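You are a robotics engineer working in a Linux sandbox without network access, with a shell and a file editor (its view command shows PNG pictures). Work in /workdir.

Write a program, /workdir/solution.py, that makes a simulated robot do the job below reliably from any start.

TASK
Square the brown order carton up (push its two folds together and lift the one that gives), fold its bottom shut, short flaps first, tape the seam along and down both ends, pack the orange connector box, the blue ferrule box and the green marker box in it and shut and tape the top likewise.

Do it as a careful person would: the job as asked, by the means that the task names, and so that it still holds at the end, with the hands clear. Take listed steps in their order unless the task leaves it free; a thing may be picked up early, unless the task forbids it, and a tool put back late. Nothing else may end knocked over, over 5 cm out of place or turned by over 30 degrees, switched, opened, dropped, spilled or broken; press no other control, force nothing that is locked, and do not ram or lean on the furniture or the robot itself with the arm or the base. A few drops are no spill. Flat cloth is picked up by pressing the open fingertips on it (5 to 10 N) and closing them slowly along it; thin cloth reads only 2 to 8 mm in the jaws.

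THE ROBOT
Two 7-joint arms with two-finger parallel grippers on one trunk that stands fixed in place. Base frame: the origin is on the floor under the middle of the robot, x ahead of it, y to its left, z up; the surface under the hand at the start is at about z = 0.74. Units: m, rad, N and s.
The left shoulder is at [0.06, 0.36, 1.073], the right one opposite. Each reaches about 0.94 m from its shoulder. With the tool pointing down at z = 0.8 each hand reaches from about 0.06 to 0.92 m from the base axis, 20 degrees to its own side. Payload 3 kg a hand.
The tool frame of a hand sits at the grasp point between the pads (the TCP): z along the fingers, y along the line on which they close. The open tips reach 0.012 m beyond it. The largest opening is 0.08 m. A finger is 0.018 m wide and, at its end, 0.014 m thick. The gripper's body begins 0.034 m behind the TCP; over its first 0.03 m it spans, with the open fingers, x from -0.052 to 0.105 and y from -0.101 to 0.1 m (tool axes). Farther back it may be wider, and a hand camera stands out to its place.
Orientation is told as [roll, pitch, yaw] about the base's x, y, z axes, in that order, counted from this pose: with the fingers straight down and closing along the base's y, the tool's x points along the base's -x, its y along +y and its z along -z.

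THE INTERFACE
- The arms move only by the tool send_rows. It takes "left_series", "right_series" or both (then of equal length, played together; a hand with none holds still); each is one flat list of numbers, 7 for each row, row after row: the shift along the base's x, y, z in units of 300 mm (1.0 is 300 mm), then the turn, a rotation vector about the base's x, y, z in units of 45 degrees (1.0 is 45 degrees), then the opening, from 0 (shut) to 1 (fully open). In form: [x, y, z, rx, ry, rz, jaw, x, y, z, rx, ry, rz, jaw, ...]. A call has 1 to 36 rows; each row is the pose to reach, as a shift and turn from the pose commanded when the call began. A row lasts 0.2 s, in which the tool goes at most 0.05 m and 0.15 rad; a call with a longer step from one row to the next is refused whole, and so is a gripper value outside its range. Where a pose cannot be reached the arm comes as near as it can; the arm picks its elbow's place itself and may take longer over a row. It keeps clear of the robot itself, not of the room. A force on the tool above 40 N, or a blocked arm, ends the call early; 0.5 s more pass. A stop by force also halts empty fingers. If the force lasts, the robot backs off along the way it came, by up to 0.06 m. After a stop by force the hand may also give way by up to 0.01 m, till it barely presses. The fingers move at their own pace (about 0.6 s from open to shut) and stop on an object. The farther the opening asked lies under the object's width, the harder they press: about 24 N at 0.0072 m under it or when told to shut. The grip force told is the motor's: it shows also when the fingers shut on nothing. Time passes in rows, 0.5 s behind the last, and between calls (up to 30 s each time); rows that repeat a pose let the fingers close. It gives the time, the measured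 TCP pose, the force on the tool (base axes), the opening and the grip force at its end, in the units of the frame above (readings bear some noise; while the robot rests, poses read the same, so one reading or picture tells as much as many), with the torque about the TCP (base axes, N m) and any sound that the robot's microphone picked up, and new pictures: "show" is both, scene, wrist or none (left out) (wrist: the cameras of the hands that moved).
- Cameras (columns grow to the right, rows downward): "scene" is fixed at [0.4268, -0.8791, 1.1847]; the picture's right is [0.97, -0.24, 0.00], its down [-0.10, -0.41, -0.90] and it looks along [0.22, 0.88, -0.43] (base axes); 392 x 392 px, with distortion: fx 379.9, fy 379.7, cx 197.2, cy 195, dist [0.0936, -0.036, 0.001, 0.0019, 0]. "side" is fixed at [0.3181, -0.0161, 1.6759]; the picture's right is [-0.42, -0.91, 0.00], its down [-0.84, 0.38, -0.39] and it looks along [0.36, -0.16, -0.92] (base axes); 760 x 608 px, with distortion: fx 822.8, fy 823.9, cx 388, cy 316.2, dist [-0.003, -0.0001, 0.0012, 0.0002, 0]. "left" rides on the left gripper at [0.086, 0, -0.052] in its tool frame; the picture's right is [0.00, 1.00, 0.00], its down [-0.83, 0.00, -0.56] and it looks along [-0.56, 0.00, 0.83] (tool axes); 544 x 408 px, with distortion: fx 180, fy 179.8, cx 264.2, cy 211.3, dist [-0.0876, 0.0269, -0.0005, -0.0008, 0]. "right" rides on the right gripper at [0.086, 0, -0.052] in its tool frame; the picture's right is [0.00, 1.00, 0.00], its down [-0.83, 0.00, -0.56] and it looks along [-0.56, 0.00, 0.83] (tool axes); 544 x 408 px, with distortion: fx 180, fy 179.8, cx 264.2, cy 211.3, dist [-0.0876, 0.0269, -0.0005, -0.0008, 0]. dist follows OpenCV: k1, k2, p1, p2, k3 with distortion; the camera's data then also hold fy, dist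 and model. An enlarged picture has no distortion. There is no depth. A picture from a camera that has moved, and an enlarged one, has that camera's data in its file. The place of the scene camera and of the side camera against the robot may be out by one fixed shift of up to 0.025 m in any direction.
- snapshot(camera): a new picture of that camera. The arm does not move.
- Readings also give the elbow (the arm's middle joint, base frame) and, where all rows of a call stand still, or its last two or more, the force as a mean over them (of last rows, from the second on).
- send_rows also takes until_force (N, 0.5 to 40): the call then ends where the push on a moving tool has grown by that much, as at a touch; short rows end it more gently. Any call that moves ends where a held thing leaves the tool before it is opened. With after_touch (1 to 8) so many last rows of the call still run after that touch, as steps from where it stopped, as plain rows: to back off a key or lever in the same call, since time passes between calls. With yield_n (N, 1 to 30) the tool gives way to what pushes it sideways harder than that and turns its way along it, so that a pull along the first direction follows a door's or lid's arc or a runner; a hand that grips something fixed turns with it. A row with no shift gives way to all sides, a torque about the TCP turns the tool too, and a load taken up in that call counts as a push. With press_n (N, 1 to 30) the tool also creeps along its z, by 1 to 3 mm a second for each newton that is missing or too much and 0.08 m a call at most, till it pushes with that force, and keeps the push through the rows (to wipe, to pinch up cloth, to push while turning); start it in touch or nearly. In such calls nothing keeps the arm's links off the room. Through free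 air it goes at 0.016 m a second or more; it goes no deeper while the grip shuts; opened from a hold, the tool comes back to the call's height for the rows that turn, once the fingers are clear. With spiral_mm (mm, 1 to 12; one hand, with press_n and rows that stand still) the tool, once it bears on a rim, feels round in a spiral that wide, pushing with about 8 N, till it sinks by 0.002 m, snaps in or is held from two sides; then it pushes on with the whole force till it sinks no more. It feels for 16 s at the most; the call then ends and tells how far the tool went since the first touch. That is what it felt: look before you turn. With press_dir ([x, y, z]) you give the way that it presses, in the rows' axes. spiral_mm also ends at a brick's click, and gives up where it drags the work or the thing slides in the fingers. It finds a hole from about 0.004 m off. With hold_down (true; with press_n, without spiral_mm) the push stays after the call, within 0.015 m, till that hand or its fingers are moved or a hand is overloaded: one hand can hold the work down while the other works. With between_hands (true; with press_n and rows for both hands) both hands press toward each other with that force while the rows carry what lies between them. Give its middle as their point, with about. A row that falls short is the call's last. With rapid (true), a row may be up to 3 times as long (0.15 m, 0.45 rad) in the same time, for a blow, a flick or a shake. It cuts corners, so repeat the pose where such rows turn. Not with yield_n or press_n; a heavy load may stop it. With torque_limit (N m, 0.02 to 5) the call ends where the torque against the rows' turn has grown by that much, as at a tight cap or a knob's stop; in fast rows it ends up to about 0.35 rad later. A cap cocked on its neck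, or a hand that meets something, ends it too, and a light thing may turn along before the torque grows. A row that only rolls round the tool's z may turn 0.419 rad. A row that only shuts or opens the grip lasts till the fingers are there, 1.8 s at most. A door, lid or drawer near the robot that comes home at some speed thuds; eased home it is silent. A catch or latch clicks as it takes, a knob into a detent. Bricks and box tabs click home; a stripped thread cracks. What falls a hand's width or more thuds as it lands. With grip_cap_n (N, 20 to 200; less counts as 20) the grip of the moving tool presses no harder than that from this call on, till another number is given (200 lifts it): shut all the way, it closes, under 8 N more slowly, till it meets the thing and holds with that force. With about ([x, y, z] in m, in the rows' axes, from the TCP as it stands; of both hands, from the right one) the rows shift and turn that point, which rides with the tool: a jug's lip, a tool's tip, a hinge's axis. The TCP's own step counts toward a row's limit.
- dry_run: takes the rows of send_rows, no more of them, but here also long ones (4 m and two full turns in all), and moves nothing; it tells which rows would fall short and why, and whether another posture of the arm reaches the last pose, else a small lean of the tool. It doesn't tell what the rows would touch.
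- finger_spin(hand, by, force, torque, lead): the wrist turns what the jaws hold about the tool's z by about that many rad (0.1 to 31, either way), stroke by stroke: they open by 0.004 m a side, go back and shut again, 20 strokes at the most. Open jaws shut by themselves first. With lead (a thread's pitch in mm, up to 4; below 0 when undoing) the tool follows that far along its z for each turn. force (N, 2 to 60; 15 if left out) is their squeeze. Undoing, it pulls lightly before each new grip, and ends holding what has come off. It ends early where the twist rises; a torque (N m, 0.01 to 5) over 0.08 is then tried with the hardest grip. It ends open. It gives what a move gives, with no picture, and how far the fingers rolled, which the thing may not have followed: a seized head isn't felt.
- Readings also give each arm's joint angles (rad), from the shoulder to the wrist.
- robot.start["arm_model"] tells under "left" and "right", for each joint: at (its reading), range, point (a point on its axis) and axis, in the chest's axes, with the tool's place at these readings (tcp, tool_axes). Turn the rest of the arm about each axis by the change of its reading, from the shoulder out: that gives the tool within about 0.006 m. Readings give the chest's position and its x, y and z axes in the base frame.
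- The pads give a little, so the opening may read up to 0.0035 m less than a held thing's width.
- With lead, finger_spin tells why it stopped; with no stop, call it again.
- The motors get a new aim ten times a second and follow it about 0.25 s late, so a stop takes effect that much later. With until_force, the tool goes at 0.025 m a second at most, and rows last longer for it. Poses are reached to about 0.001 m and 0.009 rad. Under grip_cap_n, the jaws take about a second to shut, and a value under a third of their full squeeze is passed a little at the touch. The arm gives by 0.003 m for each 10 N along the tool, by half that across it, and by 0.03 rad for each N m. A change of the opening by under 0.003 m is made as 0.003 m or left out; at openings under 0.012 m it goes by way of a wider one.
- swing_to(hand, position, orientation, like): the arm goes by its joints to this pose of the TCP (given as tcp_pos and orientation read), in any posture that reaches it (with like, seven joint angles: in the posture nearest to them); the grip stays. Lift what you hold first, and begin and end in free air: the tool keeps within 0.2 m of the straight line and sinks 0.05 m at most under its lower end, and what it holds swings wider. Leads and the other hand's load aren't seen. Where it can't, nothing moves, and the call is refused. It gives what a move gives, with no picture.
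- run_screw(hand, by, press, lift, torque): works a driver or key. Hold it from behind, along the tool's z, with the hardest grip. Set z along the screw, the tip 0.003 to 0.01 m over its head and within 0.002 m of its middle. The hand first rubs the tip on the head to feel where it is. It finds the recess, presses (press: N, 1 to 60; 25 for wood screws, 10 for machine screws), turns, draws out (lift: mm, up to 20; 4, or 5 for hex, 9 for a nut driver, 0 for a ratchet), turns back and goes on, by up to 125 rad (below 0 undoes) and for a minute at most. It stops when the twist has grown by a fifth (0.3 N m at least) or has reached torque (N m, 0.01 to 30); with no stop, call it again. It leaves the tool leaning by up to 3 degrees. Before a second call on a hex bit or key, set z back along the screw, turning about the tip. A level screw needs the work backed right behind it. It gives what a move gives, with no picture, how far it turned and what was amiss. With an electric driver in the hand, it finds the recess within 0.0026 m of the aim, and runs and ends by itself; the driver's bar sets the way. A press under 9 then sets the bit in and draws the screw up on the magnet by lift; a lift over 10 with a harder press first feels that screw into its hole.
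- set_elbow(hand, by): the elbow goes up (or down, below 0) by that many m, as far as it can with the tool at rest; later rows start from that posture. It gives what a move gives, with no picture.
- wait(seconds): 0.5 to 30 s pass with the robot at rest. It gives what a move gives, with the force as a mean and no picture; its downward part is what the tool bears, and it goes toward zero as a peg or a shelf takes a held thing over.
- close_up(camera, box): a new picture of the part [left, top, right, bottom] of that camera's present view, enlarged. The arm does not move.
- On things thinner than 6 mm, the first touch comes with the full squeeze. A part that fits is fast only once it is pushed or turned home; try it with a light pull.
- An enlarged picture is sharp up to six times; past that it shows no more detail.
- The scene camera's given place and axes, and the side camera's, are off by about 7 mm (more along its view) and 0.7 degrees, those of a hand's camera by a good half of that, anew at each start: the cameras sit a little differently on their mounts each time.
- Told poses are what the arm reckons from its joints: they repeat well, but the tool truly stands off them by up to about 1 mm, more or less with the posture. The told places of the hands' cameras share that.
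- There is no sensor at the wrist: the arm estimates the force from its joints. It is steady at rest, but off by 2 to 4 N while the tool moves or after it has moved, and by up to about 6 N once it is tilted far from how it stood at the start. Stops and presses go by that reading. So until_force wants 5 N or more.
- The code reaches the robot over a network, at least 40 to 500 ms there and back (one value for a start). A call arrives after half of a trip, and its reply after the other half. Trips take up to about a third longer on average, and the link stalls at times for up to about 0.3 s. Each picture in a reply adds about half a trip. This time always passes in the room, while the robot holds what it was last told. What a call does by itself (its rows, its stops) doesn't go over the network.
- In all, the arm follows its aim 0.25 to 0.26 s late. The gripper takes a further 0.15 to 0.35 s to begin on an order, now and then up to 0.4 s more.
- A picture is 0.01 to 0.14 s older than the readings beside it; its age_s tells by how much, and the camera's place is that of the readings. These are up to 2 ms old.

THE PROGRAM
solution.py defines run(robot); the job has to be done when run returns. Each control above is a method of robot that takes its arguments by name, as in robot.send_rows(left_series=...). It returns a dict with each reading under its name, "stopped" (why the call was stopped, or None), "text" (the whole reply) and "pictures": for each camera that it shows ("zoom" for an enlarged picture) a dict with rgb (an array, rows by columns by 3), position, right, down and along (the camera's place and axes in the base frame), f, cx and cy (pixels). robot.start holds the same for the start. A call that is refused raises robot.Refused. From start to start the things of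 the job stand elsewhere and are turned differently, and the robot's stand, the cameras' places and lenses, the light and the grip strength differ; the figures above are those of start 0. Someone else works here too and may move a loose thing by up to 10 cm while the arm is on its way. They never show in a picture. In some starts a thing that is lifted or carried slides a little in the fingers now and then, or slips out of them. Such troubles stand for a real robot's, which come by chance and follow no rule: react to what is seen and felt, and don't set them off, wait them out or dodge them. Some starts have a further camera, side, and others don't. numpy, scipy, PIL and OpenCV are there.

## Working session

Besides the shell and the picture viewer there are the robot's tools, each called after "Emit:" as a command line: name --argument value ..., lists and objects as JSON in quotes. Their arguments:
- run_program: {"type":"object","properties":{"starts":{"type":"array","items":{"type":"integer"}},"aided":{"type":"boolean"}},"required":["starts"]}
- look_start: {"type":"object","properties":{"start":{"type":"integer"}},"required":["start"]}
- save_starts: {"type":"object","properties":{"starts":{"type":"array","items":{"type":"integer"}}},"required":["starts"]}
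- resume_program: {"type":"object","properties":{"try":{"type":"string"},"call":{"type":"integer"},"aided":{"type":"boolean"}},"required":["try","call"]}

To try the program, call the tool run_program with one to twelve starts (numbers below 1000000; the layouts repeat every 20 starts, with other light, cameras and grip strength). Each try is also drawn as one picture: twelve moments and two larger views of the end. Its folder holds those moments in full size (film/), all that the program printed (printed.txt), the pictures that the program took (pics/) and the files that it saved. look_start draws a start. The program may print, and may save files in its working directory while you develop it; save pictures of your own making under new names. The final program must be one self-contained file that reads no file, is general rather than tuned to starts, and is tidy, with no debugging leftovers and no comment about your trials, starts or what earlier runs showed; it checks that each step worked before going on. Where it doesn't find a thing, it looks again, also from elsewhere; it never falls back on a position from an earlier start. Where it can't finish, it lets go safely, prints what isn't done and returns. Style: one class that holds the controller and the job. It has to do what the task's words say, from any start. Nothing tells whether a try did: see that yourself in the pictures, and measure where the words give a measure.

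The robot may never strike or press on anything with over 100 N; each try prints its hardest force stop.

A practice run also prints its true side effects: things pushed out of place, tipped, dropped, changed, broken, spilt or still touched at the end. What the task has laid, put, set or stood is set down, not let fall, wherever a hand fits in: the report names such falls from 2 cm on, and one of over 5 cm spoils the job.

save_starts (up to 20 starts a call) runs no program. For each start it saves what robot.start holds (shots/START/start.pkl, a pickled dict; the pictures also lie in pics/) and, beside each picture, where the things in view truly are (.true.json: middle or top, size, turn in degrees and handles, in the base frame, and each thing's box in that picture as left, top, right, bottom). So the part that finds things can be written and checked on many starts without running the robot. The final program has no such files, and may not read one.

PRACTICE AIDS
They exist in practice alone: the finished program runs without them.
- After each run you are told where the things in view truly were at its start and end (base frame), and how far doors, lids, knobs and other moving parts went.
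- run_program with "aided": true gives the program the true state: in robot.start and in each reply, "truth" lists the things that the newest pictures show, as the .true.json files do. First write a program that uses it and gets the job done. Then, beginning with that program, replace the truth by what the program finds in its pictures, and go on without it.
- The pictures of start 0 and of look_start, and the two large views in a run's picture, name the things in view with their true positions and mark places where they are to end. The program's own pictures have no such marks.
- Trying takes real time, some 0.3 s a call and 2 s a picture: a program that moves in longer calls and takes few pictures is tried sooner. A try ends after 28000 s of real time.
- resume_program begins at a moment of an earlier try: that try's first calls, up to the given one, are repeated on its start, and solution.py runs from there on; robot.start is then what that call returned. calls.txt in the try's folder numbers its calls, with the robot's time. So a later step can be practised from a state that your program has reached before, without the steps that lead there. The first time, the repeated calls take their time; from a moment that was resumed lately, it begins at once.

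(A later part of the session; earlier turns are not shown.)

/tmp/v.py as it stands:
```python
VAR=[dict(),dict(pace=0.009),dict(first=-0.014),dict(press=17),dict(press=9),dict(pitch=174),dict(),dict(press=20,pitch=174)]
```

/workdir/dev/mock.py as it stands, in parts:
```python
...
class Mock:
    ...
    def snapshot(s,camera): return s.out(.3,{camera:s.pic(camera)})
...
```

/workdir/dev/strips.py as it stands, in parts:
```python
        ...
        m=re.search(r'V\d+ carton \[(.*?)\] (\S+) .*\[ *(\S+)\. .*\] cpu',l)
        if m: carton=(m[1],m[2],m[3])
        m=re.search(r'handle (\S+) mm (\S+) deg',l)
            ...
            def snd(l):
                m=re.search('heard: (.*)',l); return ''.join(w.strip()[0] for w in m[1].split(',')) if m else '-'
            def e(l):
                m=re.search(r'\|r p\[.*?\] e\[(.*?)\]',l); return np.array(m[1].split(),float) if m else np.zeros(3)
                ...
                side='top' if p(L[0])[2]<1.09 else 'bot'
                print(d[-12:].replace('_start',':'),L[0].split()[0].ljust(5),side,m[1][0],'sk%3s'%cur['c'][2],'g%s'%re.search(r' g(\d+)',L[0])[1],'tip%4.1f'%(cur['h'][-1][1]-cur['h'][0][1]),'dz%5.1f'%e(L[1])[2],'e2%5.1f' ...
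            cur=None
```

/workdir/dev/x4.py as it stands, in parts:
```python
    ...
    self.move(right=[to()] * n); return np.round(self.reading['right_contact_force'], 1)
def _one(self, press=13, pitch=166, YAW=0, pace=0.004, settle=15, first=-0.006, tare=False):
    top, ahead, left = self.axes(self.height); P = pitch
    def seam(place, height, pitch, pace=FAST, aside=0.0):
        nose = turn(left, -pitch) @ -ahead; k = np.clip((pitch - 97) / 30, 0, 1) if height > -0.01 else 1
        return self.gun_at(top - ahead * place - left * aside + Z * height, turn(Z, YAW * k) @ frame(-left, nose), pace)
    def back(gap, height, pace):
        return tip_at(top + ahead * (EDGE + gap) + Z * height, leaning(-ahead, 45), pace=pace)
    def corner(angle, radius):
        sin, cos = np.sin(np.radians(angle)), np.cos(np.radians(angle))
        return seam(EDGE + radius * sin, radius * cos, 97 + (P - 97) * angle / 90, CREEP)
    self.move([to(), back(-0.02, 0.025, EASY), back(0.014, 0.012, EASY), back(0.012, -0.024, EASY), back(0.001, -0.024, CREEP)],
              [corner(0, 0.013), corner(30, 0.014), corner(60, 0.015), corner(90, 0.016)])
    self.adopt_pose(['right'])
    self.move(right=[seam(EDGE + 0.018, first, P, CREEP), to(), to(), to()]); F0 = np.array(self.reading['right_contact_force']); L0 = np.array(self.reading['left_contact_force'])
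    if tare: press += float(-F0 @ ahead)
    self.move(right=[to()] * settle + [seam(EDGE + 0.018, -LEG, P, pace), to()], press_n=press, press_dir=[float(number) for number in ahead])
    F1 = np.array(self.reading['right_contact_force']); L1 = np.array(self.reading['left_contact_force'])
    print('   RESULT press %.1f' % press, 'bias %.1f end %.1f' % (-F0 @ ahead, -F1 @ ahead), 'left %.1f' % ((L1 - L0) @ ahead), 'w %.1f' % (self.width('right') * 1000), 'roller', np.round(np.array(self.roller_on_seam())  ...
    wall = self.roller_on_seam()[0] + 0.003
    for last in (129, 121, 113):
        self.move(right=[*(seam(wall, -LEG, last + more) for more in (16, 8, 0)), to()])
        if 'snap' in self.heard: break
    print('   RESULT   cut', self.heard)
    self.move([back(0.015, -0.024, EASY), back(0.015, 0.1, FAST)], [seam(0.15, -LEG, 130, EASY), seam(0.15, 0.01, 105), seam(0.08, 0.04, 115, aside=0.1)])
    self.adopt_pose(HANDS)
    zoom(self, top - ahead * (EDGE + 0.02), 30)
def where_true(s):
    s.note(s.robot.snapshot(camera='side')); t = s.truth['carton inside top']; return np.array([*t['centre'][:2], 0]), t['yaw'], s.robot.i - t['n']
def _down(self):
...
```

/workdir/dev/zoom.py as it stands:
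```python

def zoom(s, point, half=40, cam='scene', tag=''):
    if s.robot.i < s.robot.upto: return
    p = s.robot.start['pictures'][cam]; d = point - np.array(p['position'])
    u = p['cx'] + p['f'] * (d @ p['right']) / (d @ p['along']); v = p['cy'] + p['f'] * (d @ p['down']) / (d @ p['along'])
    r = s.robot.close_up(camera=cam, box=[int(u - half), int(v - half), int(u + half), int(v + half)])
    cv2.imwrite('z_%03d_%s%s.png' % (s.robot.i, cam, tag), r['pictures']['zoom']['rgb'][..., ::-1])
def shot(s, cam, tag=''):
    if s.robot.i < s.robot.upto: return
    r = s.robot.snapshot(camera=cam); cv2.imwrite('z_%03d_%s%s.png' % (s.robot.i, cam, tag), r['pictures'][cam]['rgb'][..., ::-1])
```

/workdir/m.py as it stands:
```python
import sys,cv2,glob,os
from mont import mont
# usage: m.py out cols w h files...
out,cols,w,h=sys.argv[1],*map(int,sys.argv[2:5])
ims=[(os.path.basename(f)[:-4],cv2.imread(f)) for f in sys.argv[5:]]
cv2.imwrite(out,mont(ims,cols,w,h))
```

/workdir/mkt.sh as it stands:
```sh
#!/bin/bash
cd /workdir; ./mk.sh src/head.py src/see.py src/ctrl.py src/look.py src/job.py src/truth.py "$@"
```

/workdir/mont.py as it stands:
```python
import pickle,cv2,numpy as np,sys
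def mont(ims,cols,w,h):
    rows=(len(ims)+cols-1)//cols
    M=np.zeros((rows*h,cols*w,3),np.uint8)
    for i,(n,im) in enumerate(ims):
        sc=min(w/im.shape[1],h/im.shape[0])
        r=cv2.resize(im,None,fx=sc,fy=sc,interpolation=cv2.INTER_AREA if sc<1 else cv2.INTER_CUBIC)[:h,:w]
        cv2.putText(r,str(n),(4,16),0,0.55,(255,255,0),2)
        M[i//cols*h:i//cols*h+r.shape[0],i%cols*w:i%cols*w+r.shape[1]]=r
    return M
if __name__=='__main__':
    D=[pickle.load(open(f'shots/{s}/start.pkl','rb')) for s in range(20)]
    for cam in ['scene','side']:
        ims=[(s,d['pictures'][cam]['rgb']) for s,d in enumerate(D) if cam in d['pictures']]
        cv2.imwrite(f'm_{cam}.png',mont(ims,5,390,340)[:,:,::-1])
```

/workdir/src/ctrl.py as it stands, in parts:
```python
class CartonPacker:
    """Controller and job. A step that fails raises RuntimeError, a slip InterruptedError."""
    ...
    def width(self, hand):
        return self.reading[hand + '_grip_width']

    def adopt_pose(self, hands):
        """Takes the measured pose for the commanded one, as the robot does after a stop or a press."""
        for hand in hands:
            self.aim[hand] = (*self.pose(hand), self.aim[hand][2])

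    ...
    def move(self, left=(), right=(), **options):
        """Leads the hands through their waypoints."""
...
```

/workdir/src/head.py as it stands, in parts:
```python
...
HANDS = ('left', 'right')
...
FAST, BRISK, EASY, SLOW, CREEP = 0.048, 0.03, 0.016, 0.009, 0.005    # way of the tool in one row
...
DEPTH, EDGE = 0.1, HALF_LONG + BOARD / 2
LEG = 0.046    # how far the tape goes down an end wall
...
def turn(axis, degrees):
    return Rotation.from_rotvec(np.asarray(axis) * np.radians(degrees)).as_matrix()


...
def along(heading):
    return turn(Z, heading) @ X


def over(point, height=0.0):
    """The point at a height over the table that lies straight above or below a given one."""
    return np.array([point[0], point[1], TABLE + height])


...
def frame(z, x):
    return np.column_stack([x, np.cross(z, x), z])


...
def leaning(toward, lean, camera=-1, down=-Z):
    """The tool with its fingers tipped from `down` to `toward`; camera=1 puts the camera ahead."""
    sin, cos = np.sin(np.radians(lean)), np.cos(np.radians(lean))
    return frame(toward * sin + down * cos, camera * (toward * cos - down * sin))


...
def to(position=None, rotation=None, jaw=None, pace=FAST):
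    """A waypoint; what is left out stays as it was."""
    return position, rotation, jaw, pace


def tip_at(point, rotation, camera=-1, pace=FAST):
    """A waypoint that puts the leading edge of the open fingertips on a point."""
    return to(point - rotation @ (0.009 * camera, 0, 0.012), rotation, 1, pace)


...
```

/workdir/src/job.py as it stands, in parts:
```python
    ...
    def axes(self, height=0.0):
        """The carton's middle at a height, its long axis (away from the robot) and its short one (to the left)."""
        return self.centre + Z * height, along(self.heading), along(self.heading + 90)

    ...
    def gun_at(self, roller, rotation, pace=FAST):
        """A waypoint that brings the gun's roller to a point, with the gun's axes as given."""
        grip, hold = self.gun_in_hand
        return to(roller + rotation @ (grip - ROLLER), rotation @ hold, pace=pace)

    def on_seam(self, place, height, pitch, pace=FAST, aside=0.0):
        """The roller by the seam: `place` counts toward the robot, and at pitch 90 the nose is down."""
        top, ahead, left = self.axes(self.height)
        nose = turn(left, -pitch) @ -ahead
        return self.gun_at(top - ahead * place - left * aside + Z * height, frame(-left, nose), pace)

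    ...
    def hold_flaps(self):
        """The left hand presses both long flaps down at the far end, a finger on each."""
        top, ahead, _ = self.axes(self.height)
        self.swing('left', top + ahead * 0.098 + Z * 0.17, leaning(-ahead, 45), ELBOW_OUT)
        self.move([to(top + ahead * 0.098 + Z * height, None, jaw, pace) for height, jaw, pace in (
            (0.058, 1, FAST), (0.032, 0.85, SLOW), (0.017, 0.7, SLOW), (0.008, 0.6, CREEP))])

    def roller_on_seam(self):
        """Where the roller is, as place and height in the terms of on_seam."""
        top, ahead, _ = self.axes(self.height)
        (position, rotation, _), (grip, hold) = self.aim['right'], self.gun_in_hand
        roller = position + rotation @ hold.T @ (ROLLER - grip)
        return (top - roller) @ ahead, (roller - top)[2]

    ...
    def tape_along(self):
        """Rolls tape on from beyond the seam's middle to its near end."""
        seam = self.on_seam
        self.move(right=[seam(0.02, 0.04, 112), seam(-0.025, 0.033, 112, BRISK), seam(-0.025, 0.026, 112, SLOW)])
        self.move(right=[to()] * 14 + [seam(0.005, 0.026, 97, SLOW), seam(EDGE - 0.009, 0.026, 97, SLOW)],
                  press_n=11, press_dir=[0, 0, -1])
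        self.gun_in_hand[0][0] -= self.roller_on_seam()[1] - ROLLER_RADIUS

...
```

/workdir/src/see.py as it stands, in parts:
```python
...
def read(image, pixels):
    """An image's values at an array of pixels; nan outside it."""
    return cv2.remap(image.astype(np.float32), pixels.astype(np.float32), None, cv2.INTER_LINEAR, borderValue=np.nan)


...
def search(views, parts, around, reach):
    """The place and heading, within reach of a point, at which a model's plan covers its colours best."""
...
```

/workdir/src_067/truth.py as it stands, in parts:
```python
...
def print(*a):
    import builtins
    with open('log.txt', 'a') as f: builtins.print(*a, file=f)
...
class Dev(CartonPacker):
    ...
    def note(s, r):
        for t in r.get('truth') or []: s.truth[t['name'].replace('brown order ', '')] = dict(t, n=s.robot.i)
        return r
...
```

View /workdir/v.png

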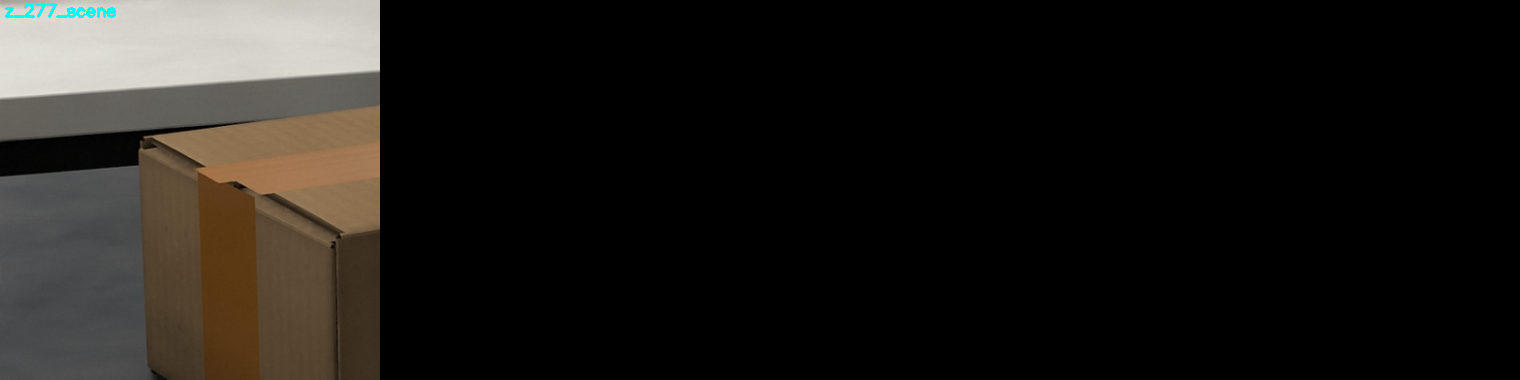

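```bash
cd /workdir; python - <<'E'
s=open('dev/x4.py').read()
s=s.replace("tare=False):","tare=False, gap=0.018, pause=3):").replace("seam(EDGE + 0.018, first, P, CREEP), to(), to(), to()])","seam(EDGE + gap, first, P, CREEP)] + [to()] * pause)").replace("seam(EDGE + 0.018, -LEG","seam(EDGE + gap, -LEG")
s=s.replace("t = s.truth['carton inside top']; return np.array([*t['centre'][:2], 0]), t['yaw'], s.robot.i - t['n']",
 "s.note(s.robot.snapshot(camera='scene')); t = s.truth['carton']; return np.array([*t['centre'][:2], 0]) - along(t['yaw'] + 90) * 0.082, t['yaw'], s.robot.i - t['n']")
s=s.replace("F0 = np.array","h0 = self.heard; F0 = np.array").replace("1), self.heard)\n    wall","1), h0, '|', self.heard)\n    wall")
open('dev/x4.py','w').write(s)
E
echo "VAR=[dict(gap=.015,pause=0),dict(gap=.015),dict(gap=.013,pause=0),dict(gap=.015,first=-0.001),dict(gap=.018,first=-0.001),dict(gap=.015,first=-0.014,pause=0),dict(gap=.018,pause=0),dict(gap=.015,pause=0)]" > /tmp/v.py; R="'071_start142',270" ./mkt.sh dev/zoom.py dev/x4.py /tmp/v.py
```

```text
(no output)
```

Emit:
resume_program --try "071_start142" --call 270 --aided true

```text
start 142: the program ran to its end; ended at 897 s after 52 calls; force stops 1, the hardest at 51 N; side effects: none; picture: runs/077_start142/film.png
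truly, at the start (base frame, m): brown order carton middle [0.401, -0.098, 0.742], turned -76.0 degrees; orange connector box middle [0.33, 0.131, 0.76], turned 107.0 degrees; brown order carton inside top [0.358, -0.108, 0.823], turned -76.0 degrees; blue ferrule box middle [0.473, 0.15, 0.758], turned -56.0 degrees; green marker box middle [0.671, 0.145, 0.756], turned -22.0 degrees; brown order carton back top flap middle [0.528, -0.231, 0.751], turned to 0.0 degrees (shut 90.0, open 0.0); carton leaflet middle [0.756, -0.129, 0.873], turned -90.0 degrees; brown order carton right top flap middle [0.531, -0.262, 0.745], turned to -0.0 degrees (shut 90.0, open 0.0); brown order carton back wall middle [0.439, -0.253, 0.751], turned to 178.0 degrees (shut 90.0, open 0.0); brown order carton right wall middle [0.447, -0.283, 0.745], turned to 2.0 degrees (shut 90.0, open 0.0); brown order carton front top flap middle [0.49, -0.076, 0.742], turned to 0.0 degrees (shut 90.0, open 0.0); blue tape gun middle [0.545, -0.531, 0.769], turned 33.0 degrees; brown order carton left top flap middle [0.479, -0.048, 0.748], turned to 0.0 degrees (shut 90.0, open 0.0); brown order carton right bottom flap middle [0.362, -0.303, 0.745], turned to -0.0 degrees (shut 90.0, open 0.0); brown order carton back bottom flap middle [0.351, -0.275, 0.751], turned to 0.0 degrees (shut 90.0, open 0.0); brown order carton left wall middle [0.394, -0.069, 0.748], turned to 2.0 degrees (shut 90.0, open 0.0)
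truly, at the end (base frame, m): brown order carton middle [0.501, 0.229, 0.792], turned 5.0 degrees; brown order carton right top flap middle [0.583, 0.153, 0.839], turned to 89.7 degrees (shut 90.0, open 0.0); brown order carton right wall middle [0.623, 0.159, 0.792], turned to 87.6 degrees (shut 90.0, open 0.0); brown order carton back top flap middle [0.519, 0.107, 0.843], turned to 89.8 degrees (shut 90.0, open 0.0); brown order carton front top flap middle [0.505, 0.189, 0.843], turned to 90.0 degrees (shut 90.0, open 0.0); brown order carton back wall middle [0.523, 0.067, 0.792], turned to 92.4 degrees (shut 90.0, open 0.0); brown order carton left top flap middle [0.441, 0.143, 0.839], turned to 89.7 degrees (shut 90.0, open 0.0); blue tape gun middle [0.548, -0.534, 0.769], turned 33.0 degrees; brown order carton left wall middle [0.401, 0.137, 0.792], turned to 87.6 degrees (shut 90.0, open 0.0); carton leaflet middle [0.758, -0.13, 0.873], turned -91.0 degrees
truly, parts that move: brown order carton back top flap turns from 90 (shut) to 0 (open) degrees: 0 at the start, 0 to 90.1 on the way, 89.8 at the end; brown order carton right top flap turns from 90 (shut) to 0 (open) degrees: -0 at the start, -0 to 89.9 on the way, 89.7 at the end; brown order carton back wall turns from 90 (shut) to 0 (open) degrees: 178 at the start, 92.4 to 178 on the way, 92.4 at the end; brown order carton right wall turns from 90 (shut) to 0 (open) degrees: 2 at the start, 2 to 87.6 on the way, 87.6 at the end; brown order carton front top flap turns from 90 (shut) to 0 (open) degrees: 0 at the start, 0 to 90.2 on the way, 90 at the end; brown order carton left top flap turns from 90 (shut) to 0 (open) degrees: 0 at the start, 0 to 89.9 on the way, 89.7 at the end; brown order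 carton right bottom flap turns from 90 (shut) to 0 (open) degrees: -0 at the start, -0 to -0 on the way, -0 at the end; brown order carton back bottom flap turns from 90 (shut) to 0 (open) degrees: 0 at the start, 0 to 0 on the way, 0 at the end
```

```bash
cd /workdir; sed -n '/live from/,$p' runs/077_start142/log.txt | grep -E "RESULT|true|Error|tape_along.*e\[" | cut -c1-200; python m.py v.png 4 380 380 runs/077_start142/z_*scene.png
```

```text
#270 t729 tape_along<tape_near_half |r p[0.409 0.096 1.036] e[  0.7   0.2 -18.2] F[ 0. -0.  6.] w21.8 g33 M[ 0.  -0.1 -0.2] heard: rip, rip, rip 
   RESULT ---- {'gap': 0.015, 'pause': 0}
   RESULT press 13.0 bias 4.8 end 11.9 left 7.3 w 22.4 roller [120.9 -49.3]  | 
   RESULT   cut heard: snap
   RESULT ---- {'gap': 0.015}
   true [0.497  0.1258 0.    ] 12.0 0
#284 t780 tape_along<_down |r p[0.409 0.107 1.036] e[ -0.5   0.4 -13.3] F[1. 0. 7.] w21.8 g33 M[-0.   0.1 -0.2] heard: rip, rip, rip, rip 
   RESULT press 13.0 bias 4.6 end 11.3 left 5.8 w 22.4 roller [122.4 -49. ]  | 
   RESULT   cut heard: snap
   RESULT ---- {'gap': 0.013, 'pause': 0}
   true [0.4982 0.1312 0.    ] 10.0 0
#298 t820 tape_along<_down |r p[0.411 0.115 1.036] e[  0.8   0.3 -13.6] F[ 2. -1.  7.] w21.8 g33 M[-0.1  0.1 -0. ] heard: rip, rip, rip, rip 
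   RESULT press 13.0 bias 4.6 end 12.2 left 6.4 w 22.1 roller [122.  -49.7]  | 
   RESULT   cut heard: snap
   RESULT ---- {'gap': 0.015, 'first': -0.001}
   true [0.5004 0.1388 0.    ] 8.0 0
#312 t859 tape_along<_down |r p[0.412 0.127 1.036] e[  0.7   1.2 -13.4] F[0. 0. 5.] w21.8 g33 M[ 0.  -0.1 -0.2] heard: rip, rip, rip, rip 
   RESULT press 13.0 bias 2.2 end 15.4 left 9.8 w 25.7 roller [127.3 -31.9]  | 
```

View /workdir/v.png

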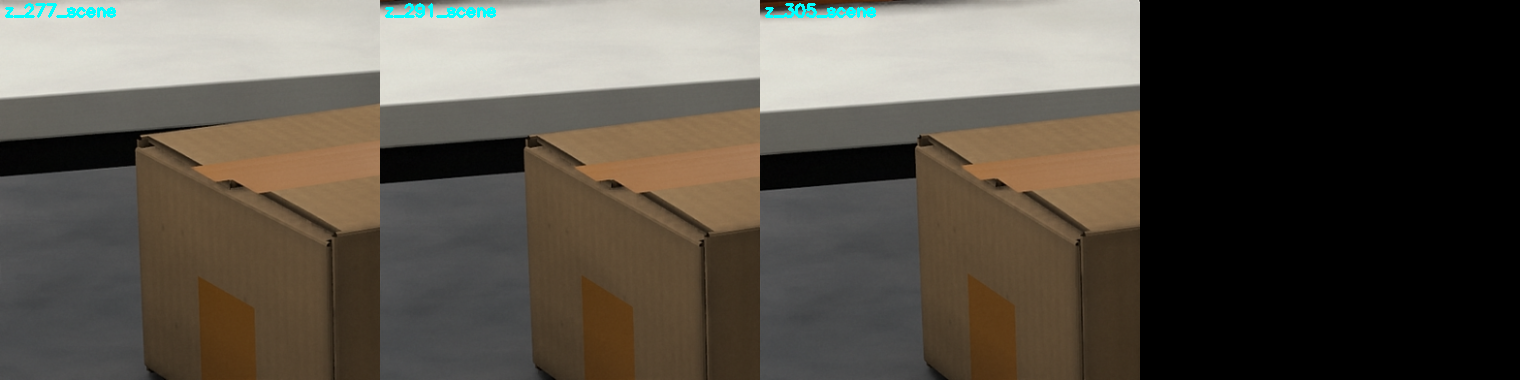

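```bash
cd /workdir; echo "VAR=[dict(gap=.018,first=-0.013,pause=0),dict(gap=.015,first=-0.013,pause=0),dict(gap=.012,first=-0.013,pause=0),dict(gap=.018,pause=0),dict(gap=.02,pause=0),dict(gap=.015,first=-0.01,pause=0),dict(gap=.02,first=-0.01,pause=0),dict(gap=.015,pause=0)]" > /tmp/v.py; R="'071_start142',270" ./mkt.sh dev/zoom.py dev/x4.py /tmp/v.py
```

```text
(no output)
```

Emit:
resume_program --try "071_start142" --call 270 --aided true

```text
start 142: the program ran to its end; ended at 1044 s after 105 calls; force stops 0; side effects: oc gun is still touched; picture: runs/078_start142/film.png
truly, at the start (base frame, m): brown order carton middle [0.401, -0.098, 0.742], turned -76.0 degrees; orange connector box middle [0.33, 0.131, 0.76], turned 107.0 degrees; brown order carton inside top [0.358, -0.108, 0.823], turned -76.0 degrees; blue ferrule box middle [0.473, 0.15, 0.758], turned -56.0 degrees; green marker box middle [0.671, 0.145, 0.756], turned -22.0 degrees; brown order carton back top flap middle [0.528, -0.231, 0.751], turned to 0.0 degrees (shut 90.0, open 0.0); carton leaflet middle [0.756, -0.129, 0.873], turned -90.0 degrees; brown order carton right top flap middle [0.531, -0.262, 0.745], turned to -0.0 degrees (shut 90.0, open 0.0); brown order carton back wall middle [0.439, -0.253, 0.751], turned to 178.0 degrees (shut 90.0, open 0.0); brown order carton right wall middle [0.447, -0.283, 0.745], turned to 2.0 degrees (shut 90.0, open 0.0); brown order carton front top flap middle [0.49, -0.076, 0.742], turned to 0.0 degrees (shut 90.0, open 0.0); blue tape gun middle [0.545, -0.531, 0.769], turned 33.0 degrees; brown order carton left top flap middle [0.479, -0.048, 0.748], turned to 0.0 degrees (shut 90.0, open 0.0);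 brown order carton right bottom flap middle [0.362, -0.303, 0.745], turned to -0.0 degrees (shut 90.0, open 0.0); brown order carton back bottom flap middle [0.351, -0.275, 0.751], turned to 0.0 degrees (shut 90.0, open 0.0); brown order carton left wall middle [0.394, -0.069, 0.748], turned to 2.0 degrees (shut 90.0, open 0.0)
truly, at the end (base frame, m): brown order carton middle [0.517, 0.262, 0.792], turned -3.0 degrees; blue tape gun middle [0.424, 0.072, 1.035], turned -1.0 degrees; brown order carton right top flap middle [0.587, 0.175, 0.839], turned to 89.7 degrees (shut 90.0, open 0.0); brown order carton right wall middle [0.628, 0.174, 0.792], turned to 87.6 degrees (shut 90.0, open 0.0); brown order carton back top flap middle [0.517, 0.139, 0.843], turned to 89.9 degrees (shut 90.0, open 0.0); brown order carton front top flap middle [0.515, 0.221, 0.843], turned to 89.9 degrees (shut 90.0, open 0.0); brown order carton back wall middle [0.515, 0.098, 0.792], turned to 92.4 degrees (shut 90.0, open 0.0); brown order carton left top flap middle [0.445, 0.186, 0.839], turned to 89.7 degrees (shut 90.0, open 0.0); brown order carton left wall middle [0.404, 0.186, 0.792], turned to 87.6 degrees (shut 90.0, open 0.0); carton leaflet middle [0.759, -0.132, 0.873], turned -91.0 degrees
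truly, parts that move: brown order carton back top flap turns from 90 (shut) to 0 (open) degrees: 0 at the start, 0 to 90.1 on the way, 89.9 at the end; brown order carton right top flap turns from 90 (shut) to 0 (open) degrees: -0 at the start, -0 to 89.9 on the way, 89.7 at the end; brown order carton back wall turns from 90 (shut) to 0 (open) degrees: 178 at the start, 92.4 to 178 on the way, 92.4 at the end; brown order carton right wall turns from 90 (shut) to 0 (open) degrees: 2 at the start, 2 to 87.6 on the way, 87.6 at the end; brown order carton front top flap turns from 90 (shut) to 0 (open) degrees: 0 at the start, 0 to 90.2 on the way, 89.9 at the end; brown order carton left top flap turns from 90 (shut) to 0 (open) degrees: 0 at the start, 0 to 89.9 on the way, 89.7 at the end; brown order carton right bottom flap turns from 90 (shut) to 0 (open) degrees: -0 at the start, -0 to -0 on the way, -0 at the end; brown order carton back bottom flap turns from 90 (shut) to 0 (open) degrees: 0 at the start, 0 to 0 on the way, 0 at the end
```

```bash
cd /workdir; sed -n '/live from/,$p' runs/078_start142/log.txt | grep -E "RESULT|true|Error" | cut -c1-200; python m.py v.png 4 380 380 runs/078_start142/z_*scene.png
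```

```text
   RESULT ---- {'gap': 0.018, 'first': -0.013, 'pause': 0}
   RESULT press 13.0 bias 1.8 end 11.9 left 8.6 w 22.1 roller [122.4 -48.9]  | heard: rip, rip
   RESULT   cut heard: snap
   RESULT ---- {'gap': 0.015, 'first': -0.013, 'pause': 0}
   true [0.498  0.1218 0.    ] 12.0 0
   RESULT press 13.0 bias 4.6 end 10.6 left 5.7 w 22.4 roller [122.6 -48.8]  | 
   RESULT   cut heard: snap
   RESULT ---- {'gap': 0.012, 'first': -0.013, 'pause': 0}
   true [0.4982 0.1292 0.    ] 10.0 0
   RESULT press 13.0 bias 5.8 end 11.2 left 6.8 w 22.4 roller [121.4 -49.3]  | 
   RESULT   cut heard: snap
   RESULT ---- {'gap': 0.018, 'pause': 0}
   true [0.499  0.1396 0.    ] 7.0 0
   RESULT press 13.0 bias 2.7 end 12.9 left 7.9 w 22.1 roller [122.6 -48.5]  | 
   RESULT   cut heard: snap
   RESULT ---- {'gap': 0.02, 'pause': 0}
   true [0.5011 0.1493 0.    ] 5.0 0
   RESULT press 13.0 bias 0.9 end 12.0 left 6.6 w 22.4 roller [122.1 -49.7]  | 
   RESULT   cut heard: snap
   RESULT ---- {'gap': 0.015, 'first': -0.01, 'pause': 0}
   true [0.5033 0.1581 0.    ] 3.0 0
   RESULT press 13.0 bias 4.0 end 11.1 left 6.7 w 22.4 roller [121.4 -49.1]  | heard: rip, rip, snap, rip
   RESULT   cut heard: snap
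   RESULT ---- {'gap': 0.02, 'first': -0.01, 'pause': 0}
   true [0.5064 0.165  0.    ] 1.0 0
   RESULT press 13.0 bias 1.6 end 12.5 left 7.5 w 22.4 roller [122.  -48.8]  | 
   RESULT   cut heard: snap
   RESULT ---- {'gap': 0.015, 'pause': 0}
   true [0.5096 0.173  0.    ] -1.0 0
   RESULT press 13.0 bias 4.3 end 12.8 left 7.3 w 22.8 roller [119.8 -49.2]  | heard: rip
   RESULT   cut heard: snap
    raise SystemError('end')
SystemError: end
```

View /workdir/v.png

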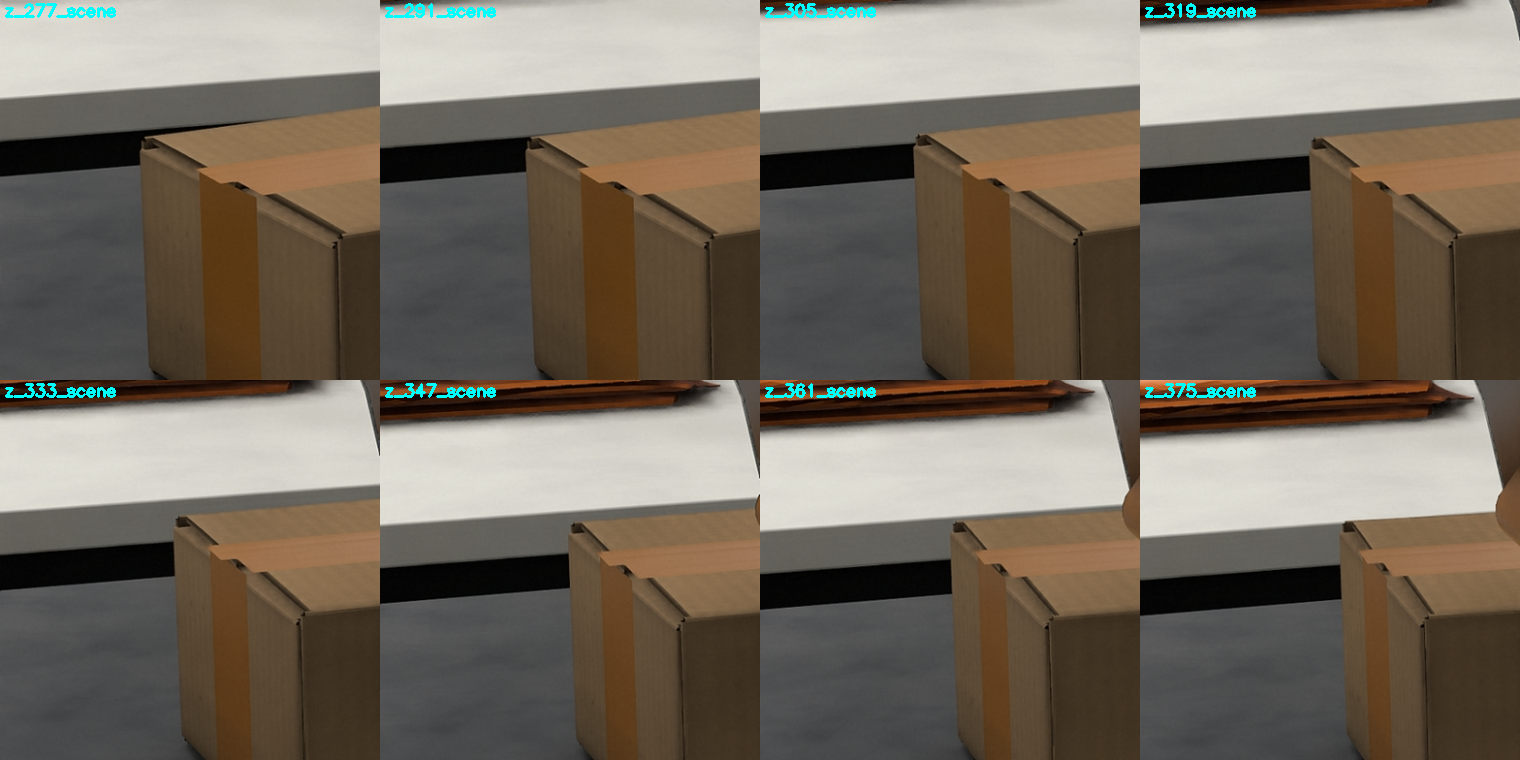

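```bash
cd /workdir; python - <<'E'
s=open('dev/strips.py').read()
s=s.replace("if m: carton=(m[1],m[2],m[3])","if m:\n            carton=(m[1],m[2],m[3]); mm=re.search(r' d\\[(.*?)\\] (\\S+)',l)\n            if cur is not None and 'mv' not in cur: cur['mv']=(np.array(mm[1].split(),float),float(mm[2]),m[3])")
s=s.replace("*(snd(l).ljust(6) for l in L[1:7]))","'mv %3.0f %3.0f %5.1f sk%3s'%(*cur['mv'][0],*cur['mv'][1:]),*(snd(l).ljust(6) for l in L[4:7]))").replace("'dz%5.1f'%e(L[1])[2],'e2%5.1f'%e(L[2])[2],'e3%5.1f'%e(L[3])[2],","")
open('dev/strips.py','w').write(s)
E
python dev/strips.py 058 067 071 > /tmp/strips.txt; grep " F " /tmp/strips.txt; echo; grep "top T" /tmp/strips.txt | tail -32; grep "bot T" /tmp/strips.txt | tail -20
```

```text
058:117 #230  top F sk  2 g30 tip 2.9 wall 46.6 mv   6   9  -2.7 sk  2 r      -      -     
071:136 #226  top F sk  2 g25 tip-0.5 wall 29.0 mv   0  12  -2.5 sk  2 -      -      s     
071:139 #275  top F sk  2 g25 tip-0.4 wall 18.1 mv   1  10  -2.4 sk  2 -      r      s     
071:140 #276  top F sk  3 g26 tip-0.6 wall  8.4 mv  -0  14  -2.3 sk  2 -      -      s     
071:142 #269  top F sk  2 g33 tip 1.2 wall  9.9 mv   1   6  -2.4 sk  1 -      -      s     
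071:142 #302  top F sk  1 g33 tip 0.4 wall  7.9 mv   1   8  -2.5 sk  1 -      -      s     
071:142 #335  top F sk  1 g33 tip 0.4 wall  9.3 mv   2   9  -2.5 sk  1 -      -      s     
071:142 #372  top F sk  1 g33 tip 0.8 wall  9.7 mv   1   8  -2.5 sk  1 r      -      s     
071:142 #409  top F sk  1 g33 tip 1.4 wall 11.1 mv   1  10  -2.5 sk  1 -      -      s     
071:142 #446  top F sk  1 g33 tip 1.0 wall  9.3 mv   1  11  -2.2 sk  1 r      -      s     

067:124 #267  top T sk  2 g41 tip-0.7 wall 10.5 mv   3   3  -2.4 sk  2 -      rrsr   srs   
067:125 #223  top T sk  2 g28 tip-0.2 wall 13.7 mv   4   4  -2.2 sk  2 -      rrsr   s     
067:125 #267  top T sk  2 g27 tip-0.4 wall 16.7 mv   5   1  -2.2 sk  2 -      rrsr   s     
067:126 #221  top T sk  2 g27 tip-0.8 wall  5.8 mv   2   3  -2.3 sk  2 -      rr     srsrs 
067:126 #266  top T sk  2 g28 tip-0.9 wall  6.9 mv   2   7  -2.0 sk  2 -      rr     srsrs 
067:127 #223  top T sk  2 g40 tip-0.3 wall  7.1 mv   3   4  -2.3 sk  2 -      rr     s     
067:127 #267  top T sk  2 g40 tip-0.8 wall  7.4 mv   2   7  -2.3 sk  2 -      rr     s     
067:128 #223  top T sk  2 g34 tip-0.2 wall 27.9 mv   7   2  -2.1 sk  3 -      rrrsr  rs    
067:128 #311  top T sk  2 g34 tip-0.4 wall 28.3 mv   7  -0  -2.1 sk  2 -      rrsr   s     
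067:130 #288  top T sk  2 g42 tip-0.9 wall  8.6 mv   3   6  -2.3 sk  1 -      rr     srsrs 
067:130 #383  top T sk  1 g43 tip-1.4 wall  8.7 mv   2  10  -2.7 sk  2 r      rr     srsrs 
067:132 #233  top T sk  2 g41 tip-0.4 wall  8.9 mv   5   3  -2.4 sk  2 -      rr     srsrs 
067:132 #301  top T sk  2 g41 tip-0.9 wall  7.9 mv   3   4  -2.4 sk  2 -      rr     srsrs 
067:133 #239  top T sk  2 g45 tip-0.3 wall 10.8 mv   5   6  -2.1 sk  2 -      rr     srsrs 
067:133 #283  top T sk  2 g45 tip-0.6 wall 10.3 mv   3   9  -2.1 sk  2 -      rr     srsrs 
067:134 #240  top T sk  2 g28 tip-1.0 wall 21.1 mv   5   3  -2.6 sk  2 -      rrsr   s     
067:134 #284  top T sk  2 g28 tip-1.0 wall 25.3 mv   6   1  -2.4 sk  2 -      rrrsr  rs    
071:136 #260  top T sk  2 g25 tip-0.6 wall 34.3 mv   5   1  -2.2 sk  2 -      rrrsrr s     
071:136 #306  top T sk  2 g25 tip-0.3 wall 30.3 mv   4   3  -2.3 sk  2 -      rrrsr  s     
071:138 #233  top T sk  2 g26 tip-0.7 wall 40.2 mv   4   5  -2.1 sk  2 -      rrrsrr -     
071:138 #280  top T sk  2 g26 tip-0.3 wall 41.7 mv   5   2  -2.1 sk  2 -      rrrsrr -     
071:139 #230  top T sk  2 g25 tip-0.6 wall 22.0 mv   2   4  -2.1 sk  2 -      rrsr   s     
071:139 #372  top T sk  2 g25 tip-0.8 wall 20.2 mv   1   8  -2.5 sk  2 -      rrsr   s     
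071:140 #231  top T sk  2 g26 tip-0.5 wall 10.0 mv   1   7  -2.4 sk  3 -      rrsr   s     
071:140 #309  top T sk  2 g26 tip-0.4 wall  8.9 mv   2   9  -2.6 sk  3 -      rrsr   s     
071:142 #225  top T sk  2 g33 tip 0.4 wall  8.2 mv   2   5  -2.6 sk  1 -      rr     srs   
071:143 #223  top T sk  2 g43 tip-0.2 wall  7.7 mv   5   2  -2.3 sk  2 -      rr     srsrs 
071:143 #278  top T sk  2 g43 tip-0.4 wall  7.1 mv   5   2  -2.6 sk  2 -      rrr    s     
071:149 #230  top T sk  2 g28 tip-0.3 wall  7.0 mv   2   0  -2.2 sk  2 -      rr     srsrs 
071:149 #275  top T sk  2 g29 tip 0.0 wall  6.6 mv   1   7  -2.5 sk  2 -      rr     srsrs 
071:151 #225  top T sk  2 g43 tip 0.8 wall 10.4 mv   5   4  -2.4 sk  2 -      rr     srs   
071:151 #270  top T sk  2 g43 tip 0.4 wall  9.7 mv   4   4  -2.4 sk  2 -      rr     srsrs 
067:134 #144  bot T sk -3 g28 tip-1.2 wall 24.9 mv   5   2   2.5 sk -3 -      rr     s     
071:136 #84   bot T sk -3 g25 tip-0.7 wall 35.8 mv   7  -1   2.9 sk -3 -      rrr    -     
071:136 #130  bot T sk -3 g25 tip 0.9 wall 31.2 mv   6   0   2.9 sk -3 -      rrr    s     
071:138 #91   bot T sk -3 g26 tip 0.5 wall 35.8 mv   7   3   2.5 sk -3 -      rrr    s     
071:138 #135  bot T sk -3 g26 tip-0.1 wall 38.2 mv   8  -3   2.9 sk -3 -      rrr    -     
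071:139 #90   bot T sk -3 g24 tip-0.8 wall 25.4 mv   3   1   2.5 sk -3 -      rrr    s     
071:139 #134  bot T sk -3 g25 tip-0.5 wall 24.3 mv   3   4   2.0 sk -3 -      rrr    s     
071:140 #83   bot T sk -3 g26 tip-0.9 wall 11.6 mv   3   0   2.4 sk -3 -      rr     s     
071:140 #127  bot T sk -3 g26 tip 0.0 wall 10.7 mv   3   2   2.5 sk -3 -      rr     s     
071:141 #82   bot T sk -4 g24 tip 1.9 wall 39.6 mv   4   3   1.8 sk -3 -      rrr    -     
071:141 #128  bot T sk -2 g25 tip 1.7 wall 32.6 mv   3  -0   2.2 sk -4 -      rrr    s     
071:142 #84   bot T sk -3 g33 tip 0.1 wall 11.2 mv   3   4   2.1 sk -4 -      rr     s     
071:142 #128  bot T sk -4 g33 tip 0.5 wall 10.8 mv   3   2   2.4 sk -4 -      rr     s     
071:143 #84   bot T sk -3 g43 tip 0.1 wall  8.8 mv   5   4   1.8 sk -3 -      rr     s     
071:143 #127  bot T sk -3 g43 tip-0.7 wall 10.2 mv   6  -3   2.1 sk -3 -      rr     s     
071:149 #91   bot T sk -3 g29 tip-0.4 wall 10.9 mv   1   5   2.7 sk -3 -      rr     s     
071:149 #135  bot T sk -3 g29 tip-0.1 wall  8.6 mv   2   4   2.6 sk -3 -      rr     s     
071:150 #205  bot T sk -0 g25 tip-0.5 wall 39.1 mv   7   3   0.6 sk -0 -      rrr    -     
071:151 #84   bot T sk -3 g43 tip 0.2 wall 14.0 mv   6   5   2.3 sk -3 -      rr     s     
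071:151 #128  bot T sk -3 g43 tip 0.4 wall 12.7 mv   6   0   2.3 sk -3 -      rr     s     
```

```bash
cd /workdir; cat > dev/x4.py <<'E'

_td = CartonPacker.tape_down
def where_true(s, tag=''):
    s.note(s.robot.snapshot(camera='scene')); T = s.truth
    l, r = (np.array(T['carton %s wall' % k]['centre']) for k in ('left', 'right')); age = s.robot.i - min(T['carton %s wall' % k]['n'] for k in ('left', 'right'))
    g = T['blue tape gun']; top, ahead, left = s.axes()
    print('   RESULT     %s near %s far %s gun yaw %s age %d' % (tag, np.round([(l - top) @ ahead * 1000, (l - top) @ left * 1000], 1), np.round([(r - top) @ ahead * 1000, (r - top) @ left * 1000], 1), g['yaw'], age))
    return over((l + r) / 2), np.degrees(np.arctan2(*(r - l)[1::-1]))
def _one(self, press=13, pitch=166, YAW=0, SK=0, pace=0.004, settle=15, first=-0.006, gap=0.015, track=False):
    top, ahead, left = self.axes(self.height); P = pitch; normal = turn(Z, SK) @ ahead
    def seam(place, height, pitch, pace=FAST, aside=0.0):
        nose = turn(left, -pitch) @ -ahead; k = np.clip((pitch - 97) / 30, 0, 1) if height > -0.01 else 1
        return self.gun_at(top - ahead * place - left * aside + Z * height, turn(Z, YAW * k) @ frame(-left, nose), pace)
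    def back(gap, height, pace):
        return tip_at(top + ahead * (EDGE + gap) + Z * height, leaning(-normal, 45), pace=pace)
    def corner(angle, radius):
        sin, cos = np.sin(np.radians(angle)), np.cos(np.radians(angle))
        return seam(EDGE + radius * sin, radius * cos, 97 + (P - 97) * angle / 90, CREEP)
    if track: where_true(self, 'along')
    self.move([to(), back(-0.02, 0.025, EASY), back(0.014, 0.012, EASY), back(0.012, -0.024, EASY), back(0.001, -0.024, CREEP)],
              [corner(0, 0.013), corner(30, 0.014), corner(60, 0.015), corner(90, 0.016)])
    self.adopt_pose(['right'])
    self.move(right=[seam(EDGE + gap, first, P, CREEP)]); h0 = self.heard; F0 = np.array(self.reading['right_contact_force']); L0 = np.array(self.reading['left_contact_force'])
    if track: where_true(self, 'approach')
    self.move(right=[to()] * settle + [seam(EDGE + gap, -LEG, P, pace), to()], press_n=press, press_dir=[float(number) for number in normal])
    F1 = np.array(self.reading['right_contact_force']); L1 = np.array(self.reading['left_contact_force'])
    print('   RESULT press %.1f' % press, 'bias %.1f end %.1f' % (-F0 @ ahead, -F1 @ ahead), 'left %.1f' % ((L1 - L0) @ ahead), 'w %.1f' % (self.width('right') * 1000), 'roller', np.round(np.array(self.roller_on_seam()) * 1000, 1), h0, '|', self.heard)
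    if track: where_true(self, 'pressed')
    wall = self.roller_on_seam()[0] + 0.003
    for last in (129, 121, 113):
        self.move(right=[*(seam(wall, -LEG, last + more) for more in (16, 8, 0)), to()])
        if 'snap' in self.heard: break
    print('   RESULT   cut', self.heard)
    self.move([back(0.015, -0.024, EASY), back(0.015, 0.1, FAST)], [seam(0.15, -LEG, 130, EASY), seam(0.15, 0.01, 105), seam(0.08, 0.04, 115, aside=0.1)])
    self.adopt_pose(HANDS)
    zoom(self, top - ahead * (EDGE + 0.02), 30)
def _down(self):
    if self.robot.i < self.robot.upto - 4: return _td(self)
    for k, kw in enumerate(VAR):
        if k:
            self.centre, self.heading = where_true(self, 'end')
        print('   RESULT ----', kw)
        if k:
            self.hold_flaps(); self.move(right=[self.on_seam(0.05, 0.045, 115, EASY, 0.05)]); self.tape_along()
        _one(self, **kw)
    where_true(self, 'end')
    raise SystemError('end')
CartonPacker.tape_down = _down
E
echo "VAR=[dict(SK=2.4,YAW=2.4,track=1),dict(SK=2.4,YAW=2.4,track=1),dict(track=1),dict(SK=2.4,YAW=0,track=1),dict(SK=2.4,YAW=5,track=1)]" > /tmp/v.py; R="'071_start142',270" ./mkt.sh dev/zoom.py dev/x4.py /tmp/v.py
```

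```text
(no output)
```

Emit:
resume_program --try "071_start142" --call 270 --aided true

```text
start 142: the program ran to its end; ended at 927 s after 75 calls; force stops 0; side effects: oc gun is still touched; picture: runs/079_start142/film.png
truly, at the start (base frame, m): brown order carton middle [0.401, -0.098, 0.742], turned -76.0 degrees; orange connector box middle [0.33, 0.131, 0.76], turned 107.0 degrees; brown order carton inside top [0.358, -0.108, 0.823], turned -76.0 degrees; blue ferrule box middle [0.473, 0.15, 0.758], turned -56.0 degrees; green marker box middle [0.671, 0.145, 0.756], turned -22.0 degrees; brown order carton back top flap middle [0.528, -0.231, 0.751], turned to 0.0 degrees (shut 90.0, open 0.0); carton leaflet middle [0.756, -0.129, 0.873], turned -90.0 degrees; brown order carton right top flap middle [0.531, -0.262, 0.745], turned to -0.0 degrees (shut 90.0, open 0.0); brown order carton back wall middle [0.439, -0.253, 0.751], turned to 178.0 degrees (shut 90.0, open 0.0); brown order carton right wall middle [0.447, -0.283, 0.745], turned to 2.0 degrees (shut 90.0, open 0.0); brown order carton front top flap middle [0.49, -0.076, 0.742], turned to 0.0 degrees (shut 90.0, open 0.0); blue tape gun middle [0.545, -0.531, 0.769], turned 33.0 degrees; brown order carton left top flap middle [0.479, -0.048, 0.748], turned to 0.0 degrees (shut 90.0, open 0.0); brown order carton right bottom flap middle [0.362, -0.303, 0.745], turned to -0.0 degrees (shut 90.0, open 0.0); brown order carton back bottom flap middle [0.351, -0.275, 0.751], turned to 0.0 degrees (shut 90.0, open 0.0); brown order carton left wall middle [0.394, -0.069, 0.748], turned to 2.0 degrees (shut 90.0, open 0.0)
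truly, at the end (base frame, m): brown order carton middle [0.485, 0.227, 0.792], turned 12.0 degrees; blue tape gun middle [0.437, 0.022, 1.035], turned 13.0 degrees; brown order carton right top flap middle [0.574, 0.16, 0.839], turned to 89.7 degrees (shut 90.0, open 0.0); brown order carton right wall middle [0.614, 0.17, 0.792], turned to 87.6 degrees (shut 90.0, open 0.0); brown order carton back top flap middle [0.516, 0.108, 0.843], turned to 89.9 degrees (shut 90.0, open 0.0); brown order carton front top flap middle [0.493, 0.187, 0.843], turned to 90.0 degrees (shut 90.0, open 0.0); brown order carton back wall middle [0.524, 0.068, 0.792], turned to 92.4 degrees (shut 90.0, open 0.0); brown order carton left top flap middle [0.434, 0.134, 0.839], turned to 89.7 degrees (shut 90.0, open 0.0); brown order carton left wall middle [0.395, 0.124, 0.792], turned to 87.6 degrees (shut 90.0, open 0.0); carton leaflet middle [0.757, -0.129, 0.873], turned -91.0 degrees
truly, parts that move: brown order carton back top flap turns from 90 (shut) to 0 (open) degrees: 0 at the start, 0 to 90.1 on the way, 89.9 at the end; brown order carton right top flap turns from 90 (shut) to 0 (open) degrees: -0 at the start, -0 to 89.9 on the way, 89.7 at the end; brown order carton back wall turns from 90 (shut) to 0 (open) degrees: 178 at the start, 92.4 to 178 on the way, 92.4 at the end; brown order carton right wall turns from 90 (shut) to 0 (open) degrees: 2 at the start, 2 to 87.6 on the way, 87.6 at the end; brown order carton front top flap turns from 90 (shut) to 0 (open) degrees: 0 at the start, 0 to 90.2 on the way, 90 at the end; brown order carton left top flap turns from 90 (shut) to 0 (open) degrees: 0 at the start, 0 to 89.9 on the way, 89.7 at the end; brown order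 carton right bottom flap turns from 90 (shut) to 0 (open) degrees: -0 at the start, -0 to -0 on the way, -0 at the end; brown order carton back bottom flap turns from 90 (shut) to 0 (open) degrees: 0 at the start, 0 to 0 on the way, 0 at the end
```

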